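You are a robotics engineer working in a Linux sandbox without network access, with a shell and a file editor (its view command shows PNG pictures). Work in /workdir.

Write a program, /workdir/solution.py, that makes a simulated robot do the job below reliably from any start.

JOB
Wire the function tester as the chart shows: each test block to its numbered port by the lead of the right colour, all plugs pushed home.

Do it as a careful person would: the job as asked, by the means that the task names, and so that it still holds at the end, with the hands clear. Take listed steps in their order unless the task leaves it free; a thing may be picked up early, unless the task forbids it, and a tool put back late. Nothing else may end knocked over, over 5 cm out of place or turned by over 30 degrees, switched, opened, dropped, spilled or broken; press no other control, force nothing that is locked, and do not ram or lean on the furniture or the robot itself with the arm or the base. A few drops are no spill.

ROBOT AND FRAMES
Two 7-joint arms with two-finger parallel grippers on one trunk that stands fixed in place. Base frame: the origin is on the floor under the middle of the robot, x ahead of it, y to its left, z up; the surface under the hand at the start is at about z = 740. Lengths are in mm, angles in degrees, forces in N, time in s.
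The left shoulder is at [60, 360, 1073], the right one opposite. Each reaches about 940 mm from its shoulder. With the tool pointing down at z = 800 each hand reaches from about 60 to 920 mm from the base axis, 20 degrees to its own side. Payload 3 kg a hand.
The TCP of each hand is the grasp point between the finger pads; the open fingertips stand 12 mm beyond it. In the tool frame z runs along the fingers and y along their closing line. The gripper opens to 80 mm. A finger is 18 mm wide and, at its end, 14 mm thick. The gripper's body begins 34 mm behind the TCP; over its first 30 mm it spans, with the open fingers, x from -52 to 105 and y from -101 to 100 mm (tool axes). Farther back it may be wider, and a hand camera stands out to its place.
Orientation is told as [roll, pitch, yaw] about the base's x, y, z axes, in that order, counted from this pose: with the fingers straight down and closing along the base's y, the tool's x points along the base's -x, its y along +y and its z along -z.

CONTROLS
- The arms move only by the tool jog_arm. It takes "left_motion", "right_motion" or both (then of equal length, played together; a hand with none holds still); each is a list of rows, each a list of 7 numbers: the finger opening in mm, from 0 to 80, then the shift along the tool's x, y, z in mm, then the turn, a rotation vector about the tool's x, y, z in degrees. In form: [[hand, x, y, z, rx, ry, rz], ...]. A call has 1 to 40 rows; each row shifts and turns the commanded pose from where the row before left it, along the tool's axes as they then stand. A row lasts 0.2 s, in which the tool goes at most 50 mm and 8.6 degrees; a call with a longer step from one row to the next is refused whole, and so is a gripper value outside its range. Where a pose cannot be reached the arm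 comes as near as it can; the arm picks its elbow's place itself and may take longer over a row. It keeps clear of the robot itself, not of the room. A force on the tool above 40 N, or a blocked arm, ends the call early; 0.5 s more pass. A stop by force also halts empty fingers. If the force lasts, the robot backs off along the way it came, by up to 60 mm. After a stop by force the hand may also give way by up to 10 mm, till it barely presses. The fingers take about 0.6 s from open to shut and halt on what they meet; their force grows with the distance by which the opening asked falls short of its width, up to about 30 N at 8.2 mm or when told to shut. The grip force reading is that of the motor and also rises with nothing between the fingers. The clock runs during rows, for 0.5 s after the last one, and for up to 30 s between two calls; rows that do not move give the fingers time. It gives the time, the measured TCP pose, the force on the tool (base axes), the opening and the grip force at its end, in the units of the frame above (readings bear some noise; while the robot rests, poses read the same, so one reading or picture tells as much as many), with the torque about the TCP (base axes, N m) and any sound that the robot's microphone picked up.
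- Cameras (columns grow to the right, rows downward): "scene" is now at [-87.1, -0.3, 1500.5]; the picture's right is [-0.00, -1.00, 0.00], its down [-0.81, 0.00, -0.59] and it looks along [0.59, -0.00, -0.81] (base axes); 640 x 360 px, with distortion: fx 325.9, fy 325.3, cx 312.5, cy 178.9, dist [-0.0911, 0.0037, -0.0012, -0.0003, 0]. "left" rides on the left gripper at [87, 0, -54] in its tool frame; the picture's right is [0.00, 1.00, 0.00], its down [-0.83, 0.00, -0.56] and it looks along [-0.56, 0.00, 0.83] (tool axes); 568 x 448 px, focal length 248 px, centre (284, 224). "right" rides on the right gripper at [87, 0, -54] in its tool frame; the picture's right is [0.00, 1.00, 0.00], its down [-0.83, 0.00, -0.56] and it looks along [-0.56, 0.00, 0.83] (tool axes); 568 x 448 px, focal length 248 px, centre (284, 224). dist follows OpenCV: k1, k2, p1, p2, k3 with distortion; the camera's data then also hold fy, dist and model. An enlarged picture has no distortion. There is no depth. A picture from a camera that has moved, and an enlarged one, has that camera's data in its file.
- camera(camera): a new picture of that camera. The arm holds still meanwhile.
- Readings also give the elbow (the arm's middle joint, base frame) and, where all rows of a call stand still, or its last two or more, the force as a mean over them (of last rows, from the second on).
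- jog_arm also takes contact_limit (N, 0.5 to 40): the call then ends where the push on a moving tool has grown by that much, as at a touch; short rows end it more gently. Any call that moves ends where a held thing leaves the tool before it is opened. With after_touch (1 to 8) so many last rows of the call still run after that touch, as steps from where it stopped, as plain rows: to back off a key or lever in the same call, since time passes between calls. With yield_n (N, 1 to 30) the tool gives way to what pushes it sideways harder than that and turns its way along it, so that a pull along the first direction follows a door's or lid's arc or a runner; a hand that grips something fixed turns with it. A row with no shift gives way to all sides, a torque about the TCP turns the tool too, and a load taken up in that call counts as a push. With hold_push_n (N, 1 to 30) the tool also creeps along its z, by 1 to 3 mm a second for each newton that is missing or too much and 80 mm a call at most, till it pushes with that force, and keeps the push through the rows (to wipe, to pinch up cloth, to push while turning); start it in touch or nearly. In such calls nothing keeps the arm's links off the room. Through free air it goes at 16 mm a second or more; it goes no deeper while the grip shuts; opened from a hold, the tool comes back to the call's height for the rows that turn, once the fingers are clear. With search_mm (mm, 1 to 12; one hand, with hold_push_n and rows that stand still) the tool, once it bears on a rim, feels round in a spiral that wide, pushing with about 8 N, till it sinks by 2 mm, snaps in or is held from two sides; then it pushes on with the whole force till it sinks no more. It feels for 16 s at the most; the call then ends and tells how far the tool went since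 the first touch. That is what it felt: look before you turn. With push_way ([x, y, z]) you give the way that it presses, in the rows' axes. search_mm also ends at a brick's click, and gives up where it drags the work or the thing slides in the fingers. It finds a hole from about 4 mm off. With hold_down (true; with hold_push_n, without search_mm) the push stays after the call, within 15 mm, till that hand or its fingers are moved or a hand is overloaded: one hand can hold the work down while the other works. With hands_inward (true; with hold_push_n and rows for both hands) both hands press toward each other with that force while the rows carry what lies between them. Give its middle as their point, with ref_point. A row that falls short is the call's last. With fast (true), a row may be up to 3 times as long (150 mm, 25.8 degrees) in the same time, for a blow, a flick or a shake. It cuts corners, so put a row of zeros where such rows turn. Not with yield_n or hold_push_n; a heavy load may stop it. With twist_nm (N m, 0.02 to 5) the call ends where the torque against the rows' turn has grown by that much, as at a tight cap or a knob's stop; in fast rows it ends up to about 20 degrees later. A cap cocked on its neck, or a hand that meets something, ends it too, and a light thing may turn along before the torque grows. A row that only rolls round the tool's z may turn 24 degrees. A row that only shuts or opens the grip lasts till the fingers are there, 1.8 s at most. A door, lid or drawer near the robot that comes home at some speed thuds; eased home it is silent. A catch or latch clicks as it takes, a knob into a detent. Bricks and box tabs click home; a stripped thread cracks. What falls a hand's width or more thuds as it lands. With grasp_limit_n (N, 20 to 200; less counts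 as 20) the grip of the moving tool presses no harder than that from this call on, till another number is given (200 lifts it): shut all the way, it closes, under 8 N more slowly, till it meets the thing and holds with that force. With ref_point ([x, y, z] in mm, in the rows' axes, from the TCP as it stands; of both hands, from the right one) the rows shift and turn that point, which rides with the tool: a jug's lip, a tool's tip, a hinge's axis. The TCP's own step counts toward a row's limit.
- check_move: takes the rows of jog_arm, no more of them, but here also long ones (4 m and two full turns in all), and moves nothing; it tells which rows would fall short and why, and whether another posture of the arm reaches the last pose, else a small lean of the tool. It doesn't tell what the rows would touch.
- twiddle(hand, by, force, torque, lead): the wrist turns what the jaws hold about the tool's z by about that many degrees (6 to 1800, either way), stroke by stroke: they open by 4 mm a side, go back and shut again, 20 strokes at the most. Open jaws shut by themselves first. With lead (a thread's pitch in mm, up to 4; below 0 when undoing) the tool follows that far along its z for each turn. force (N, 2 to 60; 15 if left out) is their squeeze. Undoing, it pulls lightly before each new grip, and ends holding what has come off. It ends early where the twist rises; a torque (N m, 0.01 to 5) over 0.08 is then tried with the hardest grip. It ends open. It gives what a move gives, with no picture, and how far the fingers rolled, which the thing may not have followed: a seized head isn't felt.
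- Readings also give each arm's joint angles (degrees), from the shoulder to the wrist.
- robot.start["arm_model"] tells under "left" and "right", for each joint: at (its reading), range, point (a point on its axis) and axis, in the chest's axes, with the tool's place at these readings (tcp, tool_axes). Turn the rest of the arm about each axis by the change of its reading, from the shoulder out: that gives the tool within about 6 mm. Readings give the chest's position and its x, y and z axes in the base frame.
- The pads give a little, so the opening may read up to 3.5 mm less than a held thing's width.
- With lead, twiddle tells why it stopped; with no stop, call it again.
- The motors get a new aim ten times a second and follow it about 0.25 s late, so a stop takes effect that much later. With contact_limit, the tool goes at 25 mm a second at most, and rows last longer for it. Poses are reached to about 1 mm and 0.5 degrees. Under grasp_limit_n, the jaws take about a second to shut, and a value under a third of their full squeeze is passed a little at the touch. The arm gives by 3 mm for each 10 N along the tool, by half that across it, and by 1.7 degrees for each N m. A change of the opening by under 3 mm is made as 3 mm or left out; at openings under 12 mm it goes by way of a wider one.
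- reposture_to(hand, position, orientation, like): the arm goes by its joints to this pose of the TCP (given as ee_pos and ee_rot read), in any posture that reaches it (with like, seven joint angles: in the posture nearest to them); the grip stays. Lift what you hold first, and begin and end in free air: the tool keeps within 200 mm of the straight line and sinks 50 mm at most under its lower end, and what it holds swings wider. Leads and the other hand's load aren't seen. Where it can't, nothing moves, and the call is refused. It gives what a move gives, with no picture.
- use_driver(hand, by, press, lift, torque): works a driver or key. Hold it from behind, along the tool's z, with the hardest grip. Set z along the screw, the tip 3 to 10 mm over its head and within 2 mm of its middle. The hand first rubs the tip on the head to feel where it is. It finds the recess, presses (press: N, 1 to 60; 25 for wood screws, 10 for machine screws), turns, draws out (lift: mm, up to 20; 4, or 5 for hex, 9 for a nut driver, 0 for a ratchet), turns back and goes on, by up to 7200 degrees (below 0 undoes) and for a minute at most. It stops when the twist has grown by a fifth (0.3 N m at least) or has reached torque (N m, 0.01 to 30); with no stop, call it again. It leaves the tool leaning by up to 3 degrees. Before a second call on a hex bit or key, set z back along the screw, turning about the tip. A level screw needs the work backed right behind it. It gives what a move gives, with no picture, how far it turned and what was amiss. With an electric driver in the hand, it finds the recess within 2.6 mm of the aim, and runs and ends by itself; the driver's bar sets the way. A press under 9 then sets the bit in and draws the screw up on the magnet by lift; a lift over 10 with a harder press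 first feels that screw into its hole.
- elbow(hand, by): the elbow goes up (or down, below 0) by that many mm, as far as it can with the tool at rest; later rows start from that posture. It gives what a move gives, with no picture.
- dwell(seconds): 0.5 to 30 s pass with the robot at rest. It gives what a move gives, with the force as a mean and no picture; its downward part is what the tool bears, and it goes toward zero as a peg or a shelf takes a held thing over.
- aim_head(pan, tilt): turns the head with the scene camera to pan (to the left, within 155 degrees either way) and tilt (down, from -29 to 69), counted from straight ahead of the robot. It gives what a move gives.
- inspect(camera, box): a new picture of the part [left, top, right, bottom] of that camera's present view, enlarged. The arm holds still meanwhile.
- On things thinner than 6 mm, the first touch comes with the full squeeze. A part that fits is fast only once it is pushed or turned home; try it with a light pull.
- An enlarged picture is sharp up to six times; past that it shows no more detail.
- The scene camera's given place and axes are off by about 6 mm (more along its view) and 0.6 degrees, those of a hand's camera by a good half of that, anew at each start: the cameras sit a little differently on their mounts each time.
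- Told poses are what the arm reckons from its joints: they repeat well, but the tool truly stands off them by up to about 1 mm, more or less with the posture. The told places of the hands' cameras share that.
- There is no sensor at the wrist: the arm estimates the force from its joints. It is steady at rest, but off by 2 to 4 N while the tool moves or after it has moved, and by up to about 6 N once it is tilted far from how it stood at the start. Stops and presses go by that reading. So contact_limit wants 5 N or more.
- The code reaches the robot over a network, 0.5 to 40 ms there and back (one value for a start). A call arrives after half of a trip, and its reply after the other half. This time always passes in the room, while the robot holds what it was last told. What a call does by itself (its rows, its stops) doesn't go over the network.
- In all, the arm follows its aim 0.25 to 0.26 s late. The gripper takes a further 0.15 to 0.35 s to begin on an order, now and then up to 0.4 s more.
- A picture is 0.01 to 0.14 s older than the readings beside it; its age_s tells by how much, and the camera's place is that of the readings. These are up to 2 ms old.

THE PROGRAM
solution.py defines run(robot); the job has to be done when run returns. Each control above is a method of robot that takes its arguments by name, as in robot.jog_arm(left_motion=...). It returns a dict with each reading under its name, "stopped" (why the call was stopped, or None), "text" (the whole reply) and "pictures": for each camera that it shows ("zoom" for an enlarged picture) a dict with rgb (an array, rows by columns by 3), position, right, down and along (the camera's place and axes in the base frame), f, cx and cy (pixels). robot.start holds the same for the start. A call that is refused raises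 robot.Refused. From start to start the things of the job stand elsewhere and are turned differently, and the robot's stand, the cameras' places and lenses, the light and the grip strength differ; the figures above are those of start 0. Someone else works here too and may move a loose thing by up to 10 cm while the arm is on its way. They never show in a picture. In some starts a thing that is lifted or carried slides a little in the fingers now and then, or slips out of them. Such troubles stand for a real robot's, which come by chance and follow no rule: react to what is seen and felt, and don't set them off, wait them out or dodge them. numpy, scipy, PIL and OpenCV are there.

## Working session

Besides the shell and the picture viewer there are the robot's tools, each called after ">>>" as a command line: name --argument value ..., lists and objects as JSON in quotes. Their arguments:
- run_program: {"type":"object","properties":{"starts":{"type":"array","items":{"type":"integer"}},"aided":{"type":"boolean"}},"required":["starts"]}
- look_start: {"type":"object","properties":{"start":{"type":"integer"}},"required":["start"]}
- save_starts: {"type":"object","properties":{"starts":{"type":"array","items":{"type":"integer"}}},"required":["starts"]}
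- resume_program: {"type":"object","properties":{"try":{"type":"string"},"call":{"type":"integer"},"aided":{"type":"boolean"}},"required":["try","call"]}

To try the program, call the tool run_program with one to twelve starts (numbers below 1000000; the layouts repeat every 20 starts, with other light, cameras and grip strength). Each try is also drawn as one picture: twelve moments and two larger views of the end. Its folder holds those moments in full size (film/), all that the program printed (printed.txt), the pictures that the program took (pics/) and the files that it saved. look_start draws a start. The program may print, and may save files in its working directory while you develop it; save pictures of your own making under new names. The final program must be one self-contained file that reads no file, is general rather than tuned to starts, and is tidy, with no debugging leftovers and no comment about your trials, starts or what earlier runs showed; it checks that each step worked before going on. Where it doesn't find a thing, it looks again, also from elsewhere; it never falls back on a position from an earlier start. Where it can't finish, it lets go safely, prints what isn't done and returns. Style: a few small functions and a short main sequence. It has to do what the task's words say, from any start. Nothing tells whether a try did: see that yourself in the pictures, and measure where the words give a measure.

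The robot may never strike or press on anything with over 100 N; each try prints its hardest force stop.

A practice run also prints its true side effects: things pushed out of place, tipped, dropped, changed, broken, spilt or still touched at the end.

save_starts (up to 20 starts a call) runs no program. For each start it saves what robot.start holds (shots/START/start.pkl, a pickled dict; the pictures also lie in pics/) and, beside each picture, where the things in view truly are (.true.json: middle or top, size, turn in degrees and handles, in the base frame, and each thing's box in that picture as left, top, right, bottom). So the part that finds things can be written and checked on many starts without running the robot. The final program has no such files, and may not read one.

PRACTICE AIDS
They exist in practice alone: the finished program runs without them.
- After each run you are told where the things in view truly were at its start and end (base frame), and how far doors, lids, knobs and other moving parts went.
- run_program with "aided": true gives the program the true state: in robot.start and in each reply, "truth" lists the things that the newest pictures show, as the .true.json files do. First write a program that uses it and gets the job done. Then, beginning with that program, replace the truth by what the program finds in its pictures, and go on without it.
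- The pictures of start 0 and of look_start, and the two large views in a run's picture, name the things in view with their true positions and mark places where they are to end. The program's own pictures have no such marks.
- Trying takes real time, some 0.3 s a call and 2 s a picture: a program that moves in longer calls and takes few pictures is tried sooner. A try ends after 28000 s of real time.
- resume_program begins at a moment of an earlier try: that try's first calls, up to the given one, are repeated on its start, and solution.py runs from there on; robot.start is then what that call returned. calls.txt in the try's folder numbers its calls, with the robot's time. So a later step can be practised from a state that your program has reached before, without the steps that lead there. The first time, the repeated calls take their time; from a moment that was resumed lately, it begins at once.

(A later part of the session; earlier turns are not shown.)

```bash
cd /workdir; cat mk.sh; ./mk.sh; wc -l solution.py; sed -n 1,480p solution.py
```

```text
#!/bin/bash
# mk.sh [main file]: build solution.py from the parts
cd /workdir; cat src/[1-8]*.py ${1:-src/90_main.py} > solution.py; python3 -c "import ast;ast.parse(open('solution.py').read())"
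1300 solution.py
"""Wire the function tester as its chart shows.

The head camera reads the chart and the labels, the hand cameras measure the sockets. Then the robot
wires lead after lead, looking anew before every step. A plug that cannot be gripped where it lies is
first laid out by its cord. The first plug of a lead is hoisted till the lead hangs clear of the others,
so that its second plug comes to lie on top. Each plug is looked at in the fingers, lined up with its
socket and pushed till it snaps in. Last, all plugs are pushed again and checked to stand in one row.

Lengths are in mm, angles in degrees, all in the base frame. A heading is a direction seen from above.
"""
from contextlib import suppress
from dataclasses import dataclass
from functools import lru_cache
from itertools import product

import cv2
import numpy as np
from scipy import ndimage
from scipy.optimize import least_squares, linear_sum_assignment, minimize
from scipy.sparse import coo_matrix, csgraph
from scipy.spatial import KDTree
from scipy.spatial.transform import Rotation

UP = np.array([0.0, 0.0, 1.0])
TABLE = 740.0
SOCKET_HEIGHT, FIXTURE_HEIGHT = 40.0, 102.0
BODY, THICK, PIN, BOOT, CORD = 27.0, 15.0, 10.0, 11.0, 5.0
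GRIP_BACK, GRIP_LEAN, GRIP_OPENING, NARROW_OPENING = 3.5, 15.0, 28, 20
PLUG_WIDTHS, CORD_WIDTHS = (11.0, 21.5), (0.8, 9.0)
CARRY, PINCH_CLEARANCE, DISTRUST = 90.0, 1.0, 1000.0
HOIST_LEAN, OVERHANG, ACROSS = 35.0, 55.0, 280.0
GENTLE, PUSH = 7, 23
HEAD_VIEWS, MOST_STEPS = ((0, 47), (6, 43), (-6, 51), (12, 47)), 70
HUES = {'red': 0, 'yellow': 48, 'green': 135, 'blue': 218}
COLOURS = [*HUES, 'white']
SIDES = {'left': 1, 'right': -1}


class Failed(Exception):
    """A step did not work."""


def unit(heading):
    return np.array([np.cos(np.radians(heading)), np.sin(np.radians(heading)), 0.0])


def heading_of(way):
    return float(np.degrees(np.arctan2(way[1], way[0])))


def wrap(angle):
    return (angle + 180.0) % 360.0 - 180.0


def at_height(point, height):
    return np.array([point[0], point[1], TABLE + height])


def apart(a, b):
    """Distance seen from above."""
    return np.linalg.norm((np.asarray(a) - b)[..., :2], axis=-1)


def lack(value, wanted):
    return np.clip(wanted - value, 0, None)


def descend(misfit, start, steps, tolerance):
    """The values near `start` for which the misfit is least."""
    simplex = start + np.vstack([np.zeros(len(steps)), np.diag(steps)])
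    return minimize(misfit, start, method='Nelder-Mead', options={'initial_simplex': simplex, 'xatol': 0.1, 'fatol': tolerance}).x


# ---------------------------------------------------------------- pictures

class Picture:
    """A picture with its camera's pose, put right by the error of the camera's mount."""

    def __init__(self, data, error):
        axes = np.column_stack([data['right'], data['down'], data['along']])
        self.data, self.rgb = data, data['rgb']
        self.position = data['position'] + axes @ error[:3]
        self.axes = axes @ Rotation.from_rotvec(error[3:], degrees=True).as_matrix()

    def project(self, points):
        seen = (np.asarray(points) - self.position) @ self.axes
        x, y = np.moveaxis(seen[..., :2] / np.maximum(seen[..., 2:], 1.0), -1, 0)
        if 'dist' in self.data:
            r2 = np.minimum(x * x + y * y, 2.0)
            k = 1 + self.data['dist'][0] * r2 + self.data['dist'][1] * r2 * r2
            x, y = k * x, k * y
        f = self.data['f']
        return np.stack([self.data['cx'] + f * x, self.data['cy'] + self.data.get('fy', f) * y], -1)

    def sample(self, points):
        """The colours at a grid of points, and which of the points are in view."""
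        pixels = (self.project(points) - 0.5).astype(np.float32)
        inside = ((pixels >= 0) & (pixels <= np.array(self.rgb.shape[1::-1]) - 1)).all(-1)
        return cv2.remap(self.rgb, pixels, None, cv2.INTER_LINEAR).astype(np.float32), inside


class Sheet:
    """A rectangle in space, as a grid with one point every `step` mm."""

    def __init__(self, middle, right, down, size, step):
        self.axes, self.step = np.array([right, down]), step
        self.origin = middle - np.array(size) / 2 @ self.axes
        self.points = self.place(np.stack(np.meshgrid(*[np.arange(int(s / step)) for s in size]), -1))

    def place(self, pixels):
        return self.origin + np.asarray(pixels) * self.step @ self.axes

    def pixel(self, points):
        return (np.asarray(points) - self.origin) @ self.axes.T / self.step


def plan_sheet(middle, heading, size):
    """A level sheet with 1 mm pixels, seen from above with that heading at the top."""
    return Sheet(middle, unit(heading - 90), -unit(heading), size, 1.0)


class Camera:
    def __init__(self, robot, name):
        self.robot, self.name, self.error = robot, name, np.zeros(6)
        self.whole = None

    def look(self):
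        self.whole = Picture(self.robot.camera(camera=self.name)['pictures'][self.name], self.error)
        return self.whole

    def zoom(self, points):
        """An enlarged picture of those points; the camera has not moved since look()."""
        pixels = self.whole.project(np.reshape(points, (-1, 3)))
        full = np.array(self.whole.rgb.shape[1::-1])
        low, high = pixels.min(0) - 4, pixels.max(0) + 4
        size = full * np.clip(((high - low) / full).max(), 1 / 6, 1)
        corner = np.clip((low + high - size) / 2, 0, full - size)
        box = [int(v) for v in (*corner, *(corner + size))]
        return Picture(self.robot.inspect(camera=self.name, box=box)['pictures']['zoom'], self.error)

    def scan(self, sheet, tiles):
        """The sheet's colours, from so many enlarged pictures side by side, each made as bright as the whole picture."""
        strips = []
        for part in np.array_split(sheet.points, tiles, axis=1):
            sharp, rough = self.zoom(part[::4, ::4]).sample(part)[0], self.whole.sample(part)[0]
            strips.append(np.minimum(sharp * (rough.mean() + 1) / (sharp.mean() + 1), 255))
        return np.hstack(strips)


def colour_labels(rgb, grey):
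    """For each pixel the index of its lead colour, or -1; `grey` is the colour of the ground."""
    hue, saturation, value = cv2.split(cv2.cvtColor((rgb / grey).astype(np.float32), cv2.COLOR_RGB2HSV))
    labels = np.full(hue.shape, -1)
    for index, middle in enumerate(HUES.values()):
        chroma = saturation * value * (abs(wrap(hue - middle)) < 23)
        labels[(saturation > 0.25) & (chroma > 0.2) & (chroma > 0.4 * cv2.dilate(chroma, np.ones((5, 5))))] = index
    return labels


def dark_dots(rgb, step):
    """Pixels and contrasts of the socket-sized dark dots that lie on light ground."""
    grey = cv2.GaussianBlur(rgb.mean(-1), (0, 0), 0.8 / step)
    ring = np.zeros((2 * round(6.5 / step) + 1,) * 2, np.uint8)
    cv2.circle(ring, (len(ring) // 2,) * 2, len(ring) // 2, 1)
    ground = cv2.erode(grey, ring)
    contrast = (ground - grey) / (ground + 10)
    peaks = (contrast > 0.3) & (contrast == ndimage.maximum_filter(contrast, len(ring)))
    half, dots = len(ring) // 2, []
    for v, u in np.argwhere(peaks[half:-half, half:-half]) + half:
        patch = grey[v - half:v + half + 1, u - half:u + half + 1]
        dark = np.clip(ground[v, u] - 0.3 * (ground[v, u] - grey[v, u]) - patch, 0, None)
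        dv, du = ndimage.center_of_mass(dark * ndimage.binary_fill_holes(ring))
        dots.append([u - half + du, v - half + dv, contrast[v, u]])
    return np.reshape(dots, (-1, 3))


# ---------------------------------------------------------------- the fixture and the chart

class Wall:
    """The plane of the front faces of the tester and the blocks, with the sockets from left to right."""

    def __init__(self, sockets):
        self.sockets, self.middle = sockets, sockets.mean(0)
        slope = np.polyfit(sockets[:, 1], sockets[:, 0], 1)[0]
        self.heading = -float(np.degrees(np.arctan(slope)))
        self.inward, self.right = unit(self.heading), unit(self.heading - 90)

    def gap(self, points):
        """How far the points lie in front of the wall."""
        return (self.middle - points) @ self.inward

    def sheet(self, middle, size, step):
        return Sheet(middle, self.right, -UP, size, step)


def find_wall(head):
    """The wall, from the straight row of ten socket holes."""
    sheet = plan_sheet(at_height([600, 30], SOCKET_HEIGHT), 0.0, (1140, 360))
    dots = dark_dots(head.scan(sheet, 3), sheet.step)
    rows = []
    for slope in np.arange(-0.25, 0.25, 0.003):
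        level = dots[:, 1] - slope * dots[:, 0]
        rows += [dots[abs(level - own) < 3] for own in level]
    row = max(rows, key=lambda dots: dots[:, 2].sum(), default=dots)
    if len(row) < 2 * len(COLOURS):
        raise Failed('the row of sockets is not in sight')
    row = row[np.argsort(-row[:, 2])[:2 * len(COLOURS)]]
    return Wall(sheet.place(row[np.argsort(row[:, 0]), :2]))


def glyphs(ink):
    """The writing in a patch (ink high, ground low), cropped and scaled so that it can be compared."""
    ink = cv2.resize(ink, None, fx=3, fy=3, interpolation=cv2.INTER_CUBIC)
    ink = ink - np.percentile(ink, 30)
    parts, count = ndimage.label(ink > 0.5 * np.percentile(ink, 98))
    if count == 0:
        raise Failed('a label cannot be read')
    areas = np.bincount(parts.ravel())[1:]
    x, y, w, h = cv2.boundingRect(np.isin(parts, 1 + np.flatnonzero(areas > 0.1 * areas.max())).astype(np.uint8))
    crop = cv2.resize(ink[y:y + h, x:x + w], (64, 24), interpolation=cv2.INTER_AREA)
    crop = cv2.GaussianBlur(crop, (0, 0), 1.0).ravel()
    return (crop - crop.mean()) / np.linalg.norm(crop - crop.mean())


def read_labels(head, wall):
    """The writing over each socket: {socket: name} of the blocks and {socket: digit} of the ports."""
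    sheet = wall.sheet(wall.middle + 12 * UP, (apart(wall.sockets[0], wall.sockets[-1]) + 160, 70), 0.5)
    grey = head.scan(sheet, 3).mean(-1)
    names, digits = {}, {}
    for socket, (u, v) in enumerate(np.round(sheet.pixel(wall.sockets)).astype(int)):
        plate, beside = (grey[v, [u - d, u + d]].mean() for d in (22, 52))
        if beside < 0.6 * plate:
            names[socket] = glyphs(grey[v - 70:v - 30, u - 70:u + 70])
        else:
            digits[socket] = glyphs(-grey[v - 69:v - 14, u - 30:u + 30])
    return names, digits


def chart_tags(grey):
    """The corners of the chart's dark name tags, from the top row down."""
    light = grey > 0.5 * cv2.dilate(grey, np.ones((41, 41)))
    dark = cv2.morphologyEx(np.uint8(~light), cv2.MORPH_CLOSE, np.ones((3, 3)))
    dark = cv2.morphologyEx(np.uint8(ndimage.binary_fill_holes(dark)), cv2.MORPH_OPEN, np.ones((21, 21)))
    tags = []
    for outline in cv2.findContours(dark, cv2.RETR_EXTERNAL, cv2.CHAIN_APPROX_NONE)[0]:
        points = outline[:, 0].astype(np.float32)
        corners = points[[np.argmax(points @ way) for way in ([-1, -1], [1, -1], [1, 1], [-1, 1])]]
        width, height = apart(corners[1], corners[0]), apart(corners[3], corners[0])
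        x, y, w, h = cv2.boundingRect(outline)
        written = light[y + h // 3:y + h - h // 3, x + w // 8:x + w - w // 8].mean() > 0.12
        if written and 2 * height < width < min(3.6 * height, 200) and cv2.contourArea(outline) > 0.9 * width * height:
            tags.append(corners)
    columns = [[tag for tag in tags if abs(tag[0, 0] - own[0, 0]) < 50] for own in tags]
    return sorted(max(columns, key=len, default=[]), key=lambda tag: tag[0, 1])


def read_chart(head, wall):
    """The chart's rows as (block name, lead colour, port digit)."""
    back = 0.45 * wall.inward + np.sqrt(1 - 0.45 ** 2) * UP
    sheet = Sheet(wall.middle + 240 * wall.inward + 120 * UP, wall.right, -back, (840, 420), 0.8)
    rgb = head.scan(sheet, 2)
    tags = chart_tags(rgb.mean(-1))
    if len(tags) != len(COLOURS):
        raise Failed('the chart is not in sight')
    box = np.float32([[0, 0], [110, 0], [110, 40], [0, 40]])
    slope = np.mean([(tag[1] + tag[2] - tag[0] - tag[3]) / 2 for tag in tags], 0)
    rows = []
    for tag in tags:
        down = (tag[2] + tag[3] - tag[0] - tag[1]) / 2
        even = tag.mean(0) + (box / box[2] - 0.5) @ np.float32([slope, down])
        warp = cv2.getAffineTransform(even[:3].astype(np.float32), box[:3] + np.float32([0, 10]))
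        rows.append(read_row(cv2.warpAffine(rgb, warp, (520, 60), borderMode=cv2.BORDER_REPLICATE)))
    return rows


def read_row(rgb):
    """One straightened row of the chart; its tag fills columns 0 to 110 and rows 10 to 50."""
    grey = rgb.mean(-1)
    paper = np.percentile(rgb[:, 120:380].reshape(-1, 3), 70, axis=0)
    line = np.bincount(colour_labels(rgb[15:52, 120:180], paper).ravel() + 1, minlength=len(COLOURS))[1:]
    colour = COLOURS[line.argmax()] if line.max() > 150 else 'white'
    ink = rgb.max(-1) < 0.55 * paper.max()
    ink[:, :330] = False
    marks = [(x + w // 2, y + h // 2) for x, y, w, h, _ in cv2.connectedComponentsWithStats(ink.astype(np.uint8))[2][1:]
             if 18 < h < 40 and w < 30 and abs(y + h / 2 - 30) < 14]
    if not marks:
        raise Failed('a port number on the chart cannot be read')
    u, v = min(marks)
    return glyphs(grey[12:48, 3:107]), colour, glyphs(-grey[max(v - 19, 0):v + 20, u - 16:u + 17])


def match(written, labels):
    """For each piece of writing, the socket whose label looks the same."""
    likeness = np.array(written) @ np.array(list(labels.values())).T
    rows, columns = linear_sum_assignment(likeness, maximize=True)
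    if len(rows) < len(written) or likeness[rows, columns].min() < 0.5:
        raise Failed('the chart does not agree with the labels')
    return [list(labels)[column] for column in columns]


def read_wiring(head, wall):
    """For each lead colour its two sockets, the left one first; and which sockets are blocks and which ports."""
    names, colours, digits = zip(*read_chart(head, wall))
    blocks, ports = read_labels(head, wall)
    if sorted(colours) != sorted(COLOURS) or len(blocks) != len(ports):
        raise Failed('the chart does not agree with the bench')
    wiring = {colour: sorted(ends) for colour, *ends in zip(colours, match(names, blocks), match(digits, ports))}
    return wiring, list(blocks), list(ports)


# ---------------------------------------------------------------- the hands

@dataclass
class Pose:
    """A place of the TCP. The hand's camera side faces `heading` and is raised by `lean`."""
    point: np.ndarray
    heading: float
    lean: float

    @property
    def axes(self):
        ahead, c, s = unit(self.heading), np.cos(np.radians(self.lean)), np.sin(np.radians(self.lean))
        return np.column_stack([c * ahead + s * UP, unit(self.heading - 90), s * ahead - c * UP])

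    def shifted(self, by):
        return Pose(self.point + by, self.heading, self.lean)

    def at_height(self, height):
        return Pose(at_height(self.point, height), self.heading, self.lean)

    def raised(self, height):
        """The pose at that height, unless it is higher."""
        return self.at_height(max(height, self.point[2] - TABLE))

    def tipped(self, by, about):
        """The pose with so much more lean, turned about that point."""
        pose = Pose(about, self.heading, self.lean + by)
        return pose.shifted(pose.axes @ self.axes.T @ (self.point - about))

    def distance(self, other):
        """How far off the other pose is, with a degree counted as a millimetre."""
        return np.linalg.norm([*(self.point - other.point), self.heading - other.heading, self.lean - other.lean])

    def toward(self, other, share):
        return Pose(*(a + share * (b - a) for a, b in zip(vars(self).values(), vars(other).values())))


class Hand:
    LENS = np.array([87.0, 0.0, -54.0])

    def __init__(self, robot, side):
        self.robot, self.side, self.sign = robot, side, SIDES[side]
        self.camera = Camera(robot, side)
        self.shoulder = np.array([60.0, 360.0 * self.sign, 1073.0])
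        self.home = Pose(np.array([380.0, 540.0 * self.sign, 1060.0]), 180.0 * self.sign, 0.0)
        self.pose, self.opening, self.rest_posture = self.home, 80.0, None
        self.read(robot.start)

    def read(self, reply):
        self.reply = reply
        self.width, self.force = reply[f'{self.side}_width'], np.array(reply[f'{self.side}_wrist_force'])
        self.joints = np.array(reply[f'{self.side}_joint angles'])
        turn = Rotation.from_euler('xyz', reply[f'{self.side}_ee_rot'], degrees=True)
        self.axes = turn.as_matrix() @ np.diag([-1.0, 1.0, -1.0])
        heading = self.pose.heading + wrap(heading_of(self.axes[:, 0]) - self.pose.heading)
        self.pose = Pose(np.array(reply[f'{self.side}_ee_pos']), heading, np.degrees(np.arcsin(self.axes[2, 0])))
        return reply

    def route(self, poses, step, turn):
        """The rows that lead through the poses, each with the pose that it ends in."""
        last, point, axes = self.pose, self.pose.point, self.axes
        for goal in poses:
            swing = np.hypot(goal.heading - last.heading, goal.lean - last.lean)
            tip = np.degrees(Rotation.from_matrix(axes.T @ last.axes).magnitude())
            count = int(max(np.linalg.norm(goal.point - last.point) / step, (swing + tip) / turn)) + 1
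            for i in range(1, count + 1):
                pose = last.toward(goal, i / count)
                lag = Rotation.from_matrix(last.axes.T @ self.axes).as_rotvec() * (last is self.pose)
                aim = pose.axes @ Rotation.from_rotvec(lag * (1 - i / count)).as_matrix()
                twist = Rotation.from_matrix(axes.T @ aim).as_rotvec(degrees=True)
                yield [self.opening, *map(float, axes.T @ (pose.point - point)), *map(float, twist)], pose
                point, axes = pose.point, aim
            last = goal

    def turned(self, heading, point):
        """That heading, counted the way round in which this arm's wrist gets there over that point."""
        middle = heading_of(point - self.shoulder) + 152 * self.sign
        return middle + wrap(heading - middle)

    def strain(self, point):
        """A cost for working far from the shoulder, or close under it."""
        return 0.1 * apart(point, self.shoulder) + lack(apart(point, self.shoulder), 370)

    def reaches(self, *poses):
        rows = [row for row, _ in self.route(poses, 150.0, 30.0)]
        return 'every row is in reach' in self.robot.check_move(**{f'{self.side}_motion': rows})

    def jog(self, rows, **options):
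        try:
            return self.read(self.robot.jog_arm(**{f'{self.side}_motion': rows}, **options))
        except self.robot.Refused as reason:
            raise Failed(f'a move of the {self.side} hand was refused') from reason

    def move(self, *poses, step=40.0, **options):
        """Go through the poses; tells whether the hand got to the last one."""
        route = list(self.route(poses, step, 8.0))
        for first in range(0, len(route), 18):
            rows, ends = zip(*route[first:first + 18])
            self.pose = ends[len(ends) // 2]
            if self.jog(list(rows), **options)['stopped']:
                return False
        return self.pose.distance(poses[-1]) < 5

    def go(self, *poses):
        """Go through free air."""
        if not self.move(*poses) and (self.reply['stopped'] or not self.move(poses[-1])):
            raise Failed(f'the {self.side} hand did not get where it was sent')

    def ease(self, *poses):
        """Go gently, stopping at every touch or tug; after one, go on only if it has passed and that gains way."""
        for pose in poses:
            left = np.inf
            while not self.move(pose, contact_limit=GENTLE) and self.pose.distance(pose) > 5.5:
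                before, left = left, self.pose.distance(pose)
                if before - left < 8 or np.linalg.norm(self.force) > 5.5:
                    raise Failed(f'the {self.side} hand is held back')

    def settle(self, pose):
        """Take out what is left of the way to a pose close by."""
        for _ in range(2):
            if np.linalg.norm(self.pose.point - pose.point) > 0.8:
                self.move(pose, contact_limit=GENTLE)

    def lower(self, pose):
        """Come down to the table; tells whether the fingers got there, or came to rest on something."""
        self.ease(pose.at_height(CARRY - 25), pose.shifted(13 * UP))
        self.settle(pose.shifted(13 * UP))
        self.move(pose, step=1.5, contact_limit=GENTLE)
        return self.pose.point[2] - pose.point[2] < 2

    def still(self, rows):
        return [[self.opening] + [0.0] * 6] * rows

    def grip(self, opening):
        self.opening = float(opening)
        self.jog(self.still(3))

    def viewpoint(self, lens, heading, lean):
        """The pose that puts the camera at `lens`."""
        pose = Pose(lens, heading, lean)
        return pose.shifted(-pose.axes @ self.LENS)

    def park(self):
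        """Up and out to the side, into the posture from which every errand starts."""
        arrived = self.move(self.pose.raised(150), self.home)
        if self.rest_posture is None:
            self.rest_posture = self.joints
        elif not arrived or abs(self.joints - self.rest_posture).max() > 25:
            with suppress(self.robot.Refused):
                reply = self.robot.reposture_to(hand=self.side, position=self.home.point.tolist(),
                                                orientation=[0, 0, 0], like=self.rest_posture.tolist())
                self.pose = self.home
                self.read(reply)


# ---------------------------------------------------------------- calibration

def socket_pictures(hand, wall, blocks, ports):
    """Pictures of the sockets on the hand's side: straight on first, then with the hand turned."""
    tester = wall.sockets[ports].mean(0)
    outer = wall.sockets[[s for s in blocks if (wall.sockets[s, 1] - tester[1]) * hand.sign > 0] or ports].mean(0)
    views = [(outer, 120, 0, 190, 180, 0), ((outer + tester) / 2, 120, 0, 190, 180, 0), (tester, 120, 0, 190, 180, 0),
             (tester, 170, 0, 140, 180, -20), (tester, 110, 110, 190, 90, 0), (tester, 60, 0, 200, 0, 20)]
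    pictures = []
    for aim, gap, aside, height, heading, lean in views:
        lens = at_height(aim - gap * wall.inward - aside * hand.sign * wall.right, height)
        if hand.move(hand.viewpoint(lens, heading * hand.sign, lean)):
            pictures.append((hand.camera, hand.camera.look().data))
    hand.park()
    return pictures
```

```bash
cd /workdir; sed -n 480,860p solution.py
```

```text
    return pictures


def sightings(camera, data, wall, tolerance):
    """Where the picture shows the sockets, as (camera, picture data, socket, pixel)."""
    picture = Picture(data, camera.error)
    found = []
    for socket, place in enumerate(wall.sockets):
        sheet = wall.sheet(place, (2 * tolerance + 16,) * 2, 0.4)
        rgb, inside = picture.sample(sheet.points)
        dots = dark_dots(rgb, sheet.step) if inside.mean() > 0.9 else []
        if len(dots):
            lowest = dots[dots[:, 1].argmax(), :2]
            found.append((camera, data, socket, picture.project(sheet.place(lowest))))
    return found


def adjust(wall, cameras, seen):
    """Fit a straight, level row of sockets and the errors of the cameras' mounts to the sightings."""
    spread = np.array([[6.0] * 3 + [0.6] * 3 if camera.name == 'scene' else [3.0] * 3 + [0.35] * 3 for camera in cameras])

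    def unpack(x):
        shift, slant, rise, along = *x[spread.size:spread.size + 3], x[spread.size + 3:]
        across = (wall.sockets - wall.middle) @ wall.right + along
        middle = at_height(wall.middle + shift * wall.inward, SOCKET_HEIGHT + rise)
        return x[:spread.size].reshape(-1, 6) * spread, middle + np.outer(across, unit(wall.heading - 90 + slant))

    def misfit(x):
        errors, sockets = unpack(x)
        misses = [x[:spread.size], [x[spread.size + 2] / 0.7], x[spread.size:] / 30]
        for camera, data, socket, pixel in seen:
            picture = Picture(data, errors[cameras.index(camera)])
            miss = (picture.project(sockets[socket]) - pixel) * np.linalg.norm(sockets[socket] - picture.position) / data['f']
            misses.append(miss / 0.6 / (1 + miss @ miss / 4) ** 0.4)
        return np.concatenate(misses)

    errors, sockets = unpack(least_squares(misfit, np.zeros(spread.size + 3 + len(wall.sockets))).x)
    for camera, error in zip(cameras, errors):
        camera.error = error
    return Wall(sockets)


def calibrate(head, hands, wall, blocks, ports):
    """The wall as all three cameras see it together; their mounts are put right on the way."""
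    cameras = [head] + [hand.camera for hand in hands]
    from_head = [(head, head.whole.data, socket, head.whole.project(place)) for socket, place in enumerate(wall.sockets)]
    pictures = [socket_pictures(hand, wall, blocks, ports) for hand in hands]

    def from_hands(wall, count, tolerance):
        return [s for own in pictures for view in own[:count] for s in sightings(*view, wall, tolerance)]

    shifts = [deep * wall.inward + aside * wall.right for deep, aside in product(range(-40, 41, 8), range(-20, 21, 10))]
    wall = max((Wall(wall.sockets + shift) for shift in shifts), key=lambda guess: len(from_hands(guess, 3, 12)))
    for count, tolerance in ((3, 18), (None, 8), (None, 3)):
        seen = from_hands(wall, count, tolerance)
        wall = adjust(wall, cameras, from_head + seen)
    if min(sum(s[0] is hand.camera for s in seen) for hand in hands) < len(wall.sockets):
        raise Failed('the hands do not see the sockets')
    return wall
# ---------------------------------------------------------------- what lies on the table

@dataclass
class Plug:
    """A plug lying on the table: the middle of its body and the heading of its pin."""
    point: np.ndarray
    heading: float


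class Map:
    """The leads on a level sheet with 1 mm pixels, as seen from `eye`."""

    def __init__(self, sheet, rgb, valid, eye, wall):
        self.sheet, self.rgb, self.valid, self.eye = sheet, rgb, valid, eye
        self.places = sheet.points[::8, ::8].reshape(-1, 3)
        self.inside = ndimage.distance_transform_edt(np.pad(valid, 1))[1:-1, 1:-1]
        rgb = cv2.GaussianBlur(rgb, (0, 0), 0.7) + 1
        small = cv2.resize(rgb, None, fx=0.25, fy=0.25, interpolation=cv2.INTER_AREA)
        ground = cv2.resize(cv2.medianBlur(np.uint8(small.clip(1, 255)), 17), rgb.shape[1::-1])
        in_front = wall.gap(sheet.points) > 3
        self.labels = colour_labels(rgb, np.median(rgb[valid & in_front], axis=0))
        light, warmth = (rgb / ground).min(-1) - 1, (rgb / ground) @ [1, 0, -1]
        white = (light > 0.2) & (light > 0.3 * cv2.dilate(light, np.ones((5, 5))))
        shaded = ndimage.binary_dilation(white, iterations=7) & ~ndimage.binary_dilation(self.labels >= 0, iterations=5)
        self.labels[(self.labels < 0) & (white | shaded & (warmth > 0.065)) & in_front] = COLOURS.index('white')
        self.labels[~valid] = -1
        for index in range(len(COLOURS)):
            parts, _ = ndimage.label(self.labels == index)
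            self.labels[(parts > 0) & (np.bincount(parts.ravel())[parts] < 40)] = -1

    def pixel(self, points):
        """Where the points show on the sheet."""
        rays = points - self.eye
        return self.sheet.pixel(self.eye + rays * (self.sheet.origin[2] - self.eye[2]) / rays[..., 2:])

    def at(self, image, points):
        u, v = np.moveaxis(self.pixel(points), -1, 0)
        return ndimage.map_coordinates(image, [v, u], order=1, mode='nearest')

    def own(self, colour):
        return self.labels == COLOURS.index(colour)

    def evidence(self, colour):
        """1 where the lead shows, -1 on the bare table, and between them where it may be covered."""
        return np.float32(np.where(self.own(colour), 1, np.where((self.labels < 0) & self.valid, -1, -0.1)))

    def clearances(self, colour, courses=()):
        """Three pictures of distances: to any other lead, also where it runs hidden; to their plugs; and to this lead."""
        others = [np.uint8(self.own(other)) for other in COLOURS if other != colour]
        plugs = [cv2.morphologyEx(mask, cv2.MORPH_OPEN, cv2.getStructuringElement(cv2.MORPH_ELLIPSE, (11, 11))) for mask in others]
        cv2.polylines(others[0], [np.int32(self.pixel(course)) for course in courses], False, 1)
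        return [cv2.distanceTransform(np.uint8(sum(masks) == 0), cv2.DIST_L2, 5).clip(0, 500)
                for masks in (others, plugs, [self.own(colour)])]

    def likeness(self, evidence, point, heading):
        """How well the outline of a plug with its boot covers the lead's colour (1 at best)."""
        ahead, aside = unit(heading), unit(heading + 90)
        body = [point + a * BODY / 2 * ahead + b * THICK / 2 * aside + c * THICK / 2 * UP
                for a in (-1, 1) for b in (-1, 1) for c in (-1, 1)]
        boot = [point - a * ahead + b * w * aside for a, w in ((BODY / 2, 4), (BODY / 2 + BOOT + 8, 2)) for b in (-1, 1)]
        middle = np.round(self.pixel(point))
        outline = np.zeros((81, 81), np.uint8)
        for corners in (body, boot):
            pixels = np.int32(16 * (self.pixel(np.array(corners)) - middle + 40))
            cv2.fillConvexPoly(outline, cv2.convexHull(pixels), 255, cv2.LINE_AA, 4)
        return (cv2.getRectSubPix(evidence, (81, 81), tuple(middle)) * outline).sum() / outline.sum()

    def plugs(self, colour):
        """The plugs of that colour, the clearest first."""
        evidence = self.evidence(colour)
        density = cv2.GaussianBlur(np.float32(self.own(colour)), (0, 0), 6)
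        fits = []
        for peak in np.argwhere((density > 0.45) & (density == ndimage.maximum_filter(density, 15))):
            below = self.sheet.place(peak[::-1])
            start = self.eye + (below - self.eye) * (TABLE + THICK / 2 - self.eye[2]) / (below[2] - self.eye[2])

            def misfit(x):
                return -self.likeness(evidence, start + [x[0], x[1], 0], x[2])
            x = descend(misfit, min(([0.0, 0.0, heading] for heading in range(0, 360, 10)), key=misfit), [2, 2, 8], 0.001)
            fits.append((misfit(x), Plug(start + [*x[:2], 0], wrap(x[2]))))
        found = []
        for misfit, plug in sorted(fits, key=lambda fit: fit[0]):
            if misfit < -0.25 and all(apart(plug.point, other.point) > THICK for other in found):
                found.append(plug)
        return found

    def trace(self, colour, point):
        """Follow a cord from that point to its far end, also under other leads; its course as points 5 mm apart."""
        off = cv2.distanceTransform(np.uint8(~self.own(colour)), cv2.DIST_L2, 5)
        covered = cv2.dilate(self.evidence(colour), np.ones((7, 7))) > -1
        nodes = 2 * np.argwhere((off < np.where(covered, 40, 6))[::2, ::2])[:, ::-1]
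        toll = 1 / (cv2.GaussianBlur(np.float32(self.own(colour)), (0, 0), 2)[nodes[:, 1], nodes[:, 0]] + 0.1)
        a, b = KDTree(nodes).query_pairs(3, output_type='ndarray').T
        graph = coo_matrix((apart(nodes[a], nodes[b]) * (toll[a] + toll[b]), (a, b)), (len(nodes),) * 2)
        far, before = csgraph.dijkstra(graph, False, apart(nodes, self.pixel(point)).argmin(), True)
        path = [np.where(np.isfinite(far) & (toll < 2), far, 0).argmax()]
        while before[path[-1]] >= 0:
            path.append(before[path[-1]])
        course = ndimage.uniform_filter1d(self.sheet.place(nodes[path[::-1]]), 5, axis=0, mode='nearest')
        run = np.cumsum([0, *apart(course[1:], course[:-1])])
        return np.column_stack([np.interp(np.arange(0, run[-1] + 1, 5), run, axis) for axis in course.T])

    def lying_on(self, course):
        """The colours that show along that course."""
        return {colour for colour in COLOURS if self.at(np.float32(self.own(colour)), course).max() > 0.9}

    def empty(self, sockets):
        """The numbers of the sockets whose holes show."""
        dots = dark_dots(self.rgb, self.sheet.step)
        return {number for number, pixel in enumerate(self.pixel(sockets)) if (apart(dots, [*pixel, 0]) < 5).any()}

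    def cord_near(self, colour, point, heading, eye):
        """Where the cord is that showed at that point from `eye`: off to that heading or, if raised, nearer the eye."""
        aside, up = (grid.ravel() for grid in np.meshgrid(np.arange(-16, 16.1, 0.5), np.arange(0, 31, 2)))
        point = at_height(point, CORD / 2)
        places = point + np.outer(aside, unit(heading)) + np.outer(up, (eye - point) / (eye - point)[2])
        strength = self.at(cv2.GaussianBlur(self.evidence(colour), (0, 0), 2), places) - 0.008 * abs(aside) - 0.005 * up
        if strength.max() < -0.2:
            raise Failed(f'the {colour} cord is no longer there')
        return places[strength.argmax()]


def table_top(rgb):
    """Which pixels of a plan view show the table: as far from its middle as its grey prevails."""
    smooth = cv2.blur(rgb, (3, 3)) + 1.0
    tint = smooth / smooth.sum(-1, keepdims=True)
    height, width = rgb.shape[:2]
    rows, columns = slice(height // 3, 2 * height // 3), slice(width // 3, 2 * width // 3)
    grey = np.median(smooth[rows, columns], (0, 1))
    vote = ((np.linalg.norm(tint - grey / grey.sum(), axis=-1) < 0.035) & (smooth.sum(-1) > 0.4 * grey.sum())) - 0.5
    down, across = np.cumsum(vote[:, columns].mean(1)), np.cumsum(vote[rows].mean(0))
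    top = np.zeros((height, width), bool)
    top[:down.argmax() - 4, across.argmin() + 5:across.argmax() - 4] = True
    return top


def survey(head, hands, wall):
    """The map of the table in front of the wall, from the head; the hands are parked."""
    eye = head.look().position
    sheet = plan_sheet(at_height(wall.middle - 136 * wall.inward, CORD / 2), wall.heading, (1280, 408))
    rgb = head.scan(sheet, 3)
    valid = table_top(rgb)
    rays = (sheet.points - eye) / np.linalg.norm(sheet.points - eye, axis=-1, keepdims=True)
    for hand in hands:
        for along in (-90, -30, 30):
            valid &= np.linalg.norm(np.cross(rays, hand.shoulder + [0, along * hand.sign, 0] - eye), axis=-1) > 72
    return Map(sheet, rgb, valid, eye, wall)


# ---------------------------------------------------------------- the plug in the hand

@lru_cache
def plug_parts(roll):
    """Points on the body, boot, cord and pin of a plug that points along x, and whether each has the lead's colour."""
    def rod(*rings):
        return np.array([[along, *(radius * unit(turn)[:2])] for along, radius in rings for turn in range(0, 360, 30)])

    half = np.array([BODY, THICK - 0.6, THICK - 0.6]) / 2
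    body = np.vstack([corner * (half - cut) for corner in product((-1, 1), repeat=3) for cut in 1.6 * (1 - np.eye(3))])
    return [(Rotation.from_euler('x', roll, degrees=True).apply(body), 255), (rod((-half[0], 4.6), (-half[0] - BOOT, 2.9)), 255),
            (rod((-half[0], 2.3), (-70, 2.3)), 255), (rod((half[0], 2.5), (half[0] + PIN - 1, 2.5)), 0)]


def held_evidence(picture, pose):
    """1 where the picture shows the tint of the plug in a hand with that pose, -1 where it does not.

    The tint is counted from the table's, so that even a white plug in the hand's shadow has one.
    """
    rgb = cv2.GaussianBlur(np.float32(picture.rgb), (0, 0), 1.3) + 1
    saturation = cv2.cvtColor(rgb[:120], cv2.COLOR_RGB2HSV)[..., 1]
    tint = rgb / np.median(rgb[:120][saturation < np.percentile(saturation, 25) + 0.08], axis=0)
    tint -= tint.mean(-1, keepdims=True)
    u, v = picture.project(pose.point + 5 * unit(pose.heading) - 3 * UP).astype(int)
    own = np.median(tint[v - 25:v + 25, u - 25:u + 25], (0, 1))
    share = tint @ own / (own @ own + 1e-6)
    evidence = np.float32(np.where(share < 3, np.clip(3 * (share - 0.52), -1, 1), -1))
    evidence[int(picture.project(pose.point - 26 * unit(pose.heading) - 8 * UP)[1]):] = 0
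    return evidence


def fit_held(picture, pose, roll):
    """Where the root of the held plug's pin is in the tool frame, and the lean of the hand that makes the plug level."""
    evidence, frame = held_evidence(picture, pose), np.array([unit(pose.heading), unit(pose.heading + 90), UP])

    def misfit(x):
        outline, pitch = np.zeros(evidence.shape, np.uint8), Rotation.from_euler('y', -x[3], degrees=True)
        for points, shade in plug_parts(roll):
            pixels = picture.project(pose.point + (x[:3] + pitch.apply(points)) @ frame) - 0.5
            cv2.fillConvexPoly(outline, cv2.convexHull(np.int32(16 * pixels)), shade, cv2.LINE_AA, 4)
        return -np.vdot(np.float32(outline), evidence) / 255

    ahead, _, up, pitch = min((descend(misfit, [5, 0, -8, pitch], [3, 1.5, 3, 10], 3) for pitch in (-25, 0, 20)), key=misfit)
    cos, sin, _ = unit(pitch)
    return [ahead + BODY / 2 * cos, 0, up + BODY / 2 * sin] @ frame @ pose.axes, pose.lean - pitch
# ---------------------------------------------------------------- what to do next

@dataclass
class End:
    """A loose end of a lead: its plug if that shows, and its cord from there on, as seen from `eye`."""
    colour: str
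    plug: Plug
    course: np.ndarray
    eye: np.ndarray


@dataclass
class Step:
    """Something that a hand can do with a lead: it comes down to `pose` with that opening, and then follows `path`."""
    cost: float
    action: object
    hand: Hand
    end: End
    opening: float
    pose: Pose
    path: list
    socket: int = None


@lru_cache
def hand_outline(opening):
    """Points on the fingers, the body and the camera of a hand, in its tool frame."""
    lines = []
    for x, y in product((-1, 1), repeat=2):
        lines += [[(9 * x, y * opening / 2, 12), (9 * x, y * (opening / 2 + 14), 12), (11 * x, y * (opening / 2 + 26), -23)],
                  [(18 * x, 101 * y, -35), (32 * x, 101 * y, -95), (45 * x, 0, -113)],
                  [(-18, 16 * y, -35), (-52, 16 * y, -45), (-52, 16 * y, -81)],
                  [(32, 13 * y, -80), (73, 13 * y, -64), (92, 13 * y, -50), (105, 13 * y, -65)]]
        lines += [[(half * x, 0, z), (half * x, 101 * y, z)] for half, z in ((3, -35), (10, -35), (18, -35), (23, -55), (27, -75))]
    return np.vstack([np.linspace(a, b, int(np.linalg.norm(np.subtract(a, b)) / 9) + 2)
                      for line in lines for a, b in zip(line, line[1:])])


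def over_table(point, heading, lean, clearance):
    """The pose over that point in which the fingertips clear the table by so much."""
    tip = 12 * np.cos(np.radians(lean)) + 9 * abs(np.sin(np.radians(lean)))
    return Pose(at_height(point, tip + clearance), heading, lean)


class Bench:
    """The fixture, the wiring that is asked for, and how far it has come."""

    def __init__(self, wall, wiring, blocks, ports):
        self.wall, self.wiring, self.seated, self.tried = wall, wiring, set(), []
        self.lengths = dict.fromkeys(wiring, 0.0)
        self.axes = np.column_stack([wall.right, wall.inward, UP])
        self.boxes = [self.box(wall.sockets[ports].mean(0), 127, 0, 150, 103)]
        for socket in wall.sockets[blocks]:
            self.boxes += [self.box(socket, 39, 0, 62, 77), self.box(socket, 32, 10, 55, 106)]

    def box(self, point, half_width, near, far, height):
        return at_height(point, 0) @ self.axes + [[-half_width, near, -50], [half_width, far, height]]

    def room(self, pose, opening):
        """How far a hand in that pose stays from the fixture and the seated plugs."""
        boxes = np.array(self.boxes + [self.box(self.wall.sockets[s], 9, -40, 0, 48) for s in self.seated])
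        points = ((pose.point + hand_outline(opening) @ pose.axes.T) @ self.axes)[:, None]
        return np.maximum(boxes[:, 0] - points, points - boxes[:, 1]).max(-1).min()

    def least_gap(self, points):
        """How far from the wall things are to be laid, for the hand to have room beside them."""
        aside = abs((points[:, None] - self.wall.sockets[list(self.seated)]) @ self.wall.right)
        return 135 + 25 * (aside < 55).any(1)

    def distrust(self, action, end, point):
        """An extra cost for doing again what has been tried on that lead at that place."""
        return 0.6 * DISTRUST * sum(step.action is action and step.end.colour == end.colour and apart(step.pose.point, point) < 35
                                    for step in self.tried)

    def loose(self):
        """The colours of the leads that are not yet plugged in at both ends, as one text."""
        return ', '.join(colour for colour, sockets in self.wiring.items() if not self.seated.issuperset(sockets))

    def colour(self, socket):
        return next(colour for colour, sockets in self.wiring.items() if socket in sockets)

    def free(self, colour):
        return [socket for socket in self.wiring[colour] if socket not in self.seated]

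    def anchors(self, colour):
        return [socket for socket in self.wiring[colour] if socket in self.seated]

    def ends(self, table, colour):
        """The loose ends of that lead; the longest that it has been seen to be is noted."""
        count = len(self.free(colour))
        plugs = [plug for plug in table.plugs(colour) if self.wall.gap(plug.point) > 12
                 or all(apart(plug.point, self.wall.sockets[socket]) > 45 for socket in self.seated)][:count]
        ends = [(plug, table.trace(colour, plug.point - (BODY / 2 + BOOT) * unit(plug.heading))) for plug in plugs]
        if len(ends) == 1 and count == 2:
            ends.append((None, ends[0][1][::-1]))
        elif not ends and count == 1 and table.own(colour).any():
            ends.append((None, table.trace(colour, self.wall.sockets[self.anchors(colour)[0]])[::-1]))
        if len(ends) == 2:
            self.lengths[colour] = max(self.lengths[colour], *(5 * len(course) for _, course in ends))
        return [End(colour, *end, table.eye) for end in ends]

    def before(self, socket, gap, height):
        """A pose in front of that socket."""
        return Pose(at_height(self.wall.sockets[socket] - gap * self.wall.inward, height), self.wall.heading, GRIP_LEAN)

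    def seat(self, socket):
        """The pose of a hand that holds a plug which is home in that socket."""
        return self.before(socket, BODY / 2 + GRIP_BACK, SOCKET_HEIGHT + 8)


def grip_pose(plug, heading, clearance):
    return over_table(plug.point - GRIP_BACK * unit(heading), heading, GRIP_LEAN, clearance)


def plug_grip(table, clearances, colour, plug, heading):
    """The opening and the pose that take the plug, or None if it is covered or boxed in.

    Where cords lie beside it, the fingers stay on top of them and open so little that none gets in between.
    """
    cords, plugs, _ = clearances
    ahead, aside = unit(plug.heading), unit(plug.heading + 90)
    pads = at_height(plug.point - GRIP_BACK * ahead, CORD / 2) + np.linspace(-22, 22, 15)[:, None] * aside
    top = [a * ahead + b * (a > -BODY / 2) * aside for a in range(-20, 9, 2) for b in (-4, 0, 4)]
    if table.lying_on(at_height(plug.point, THICK) + top) - {colour}:
        return None
    if table.at(cords, pads).min() > 11:
        return GRIP_OPENING, grip_pose(plug, heading, 1.5)
    if table.at(plugs, pads[2:-2] + 5 * UP).min() > 12:
```

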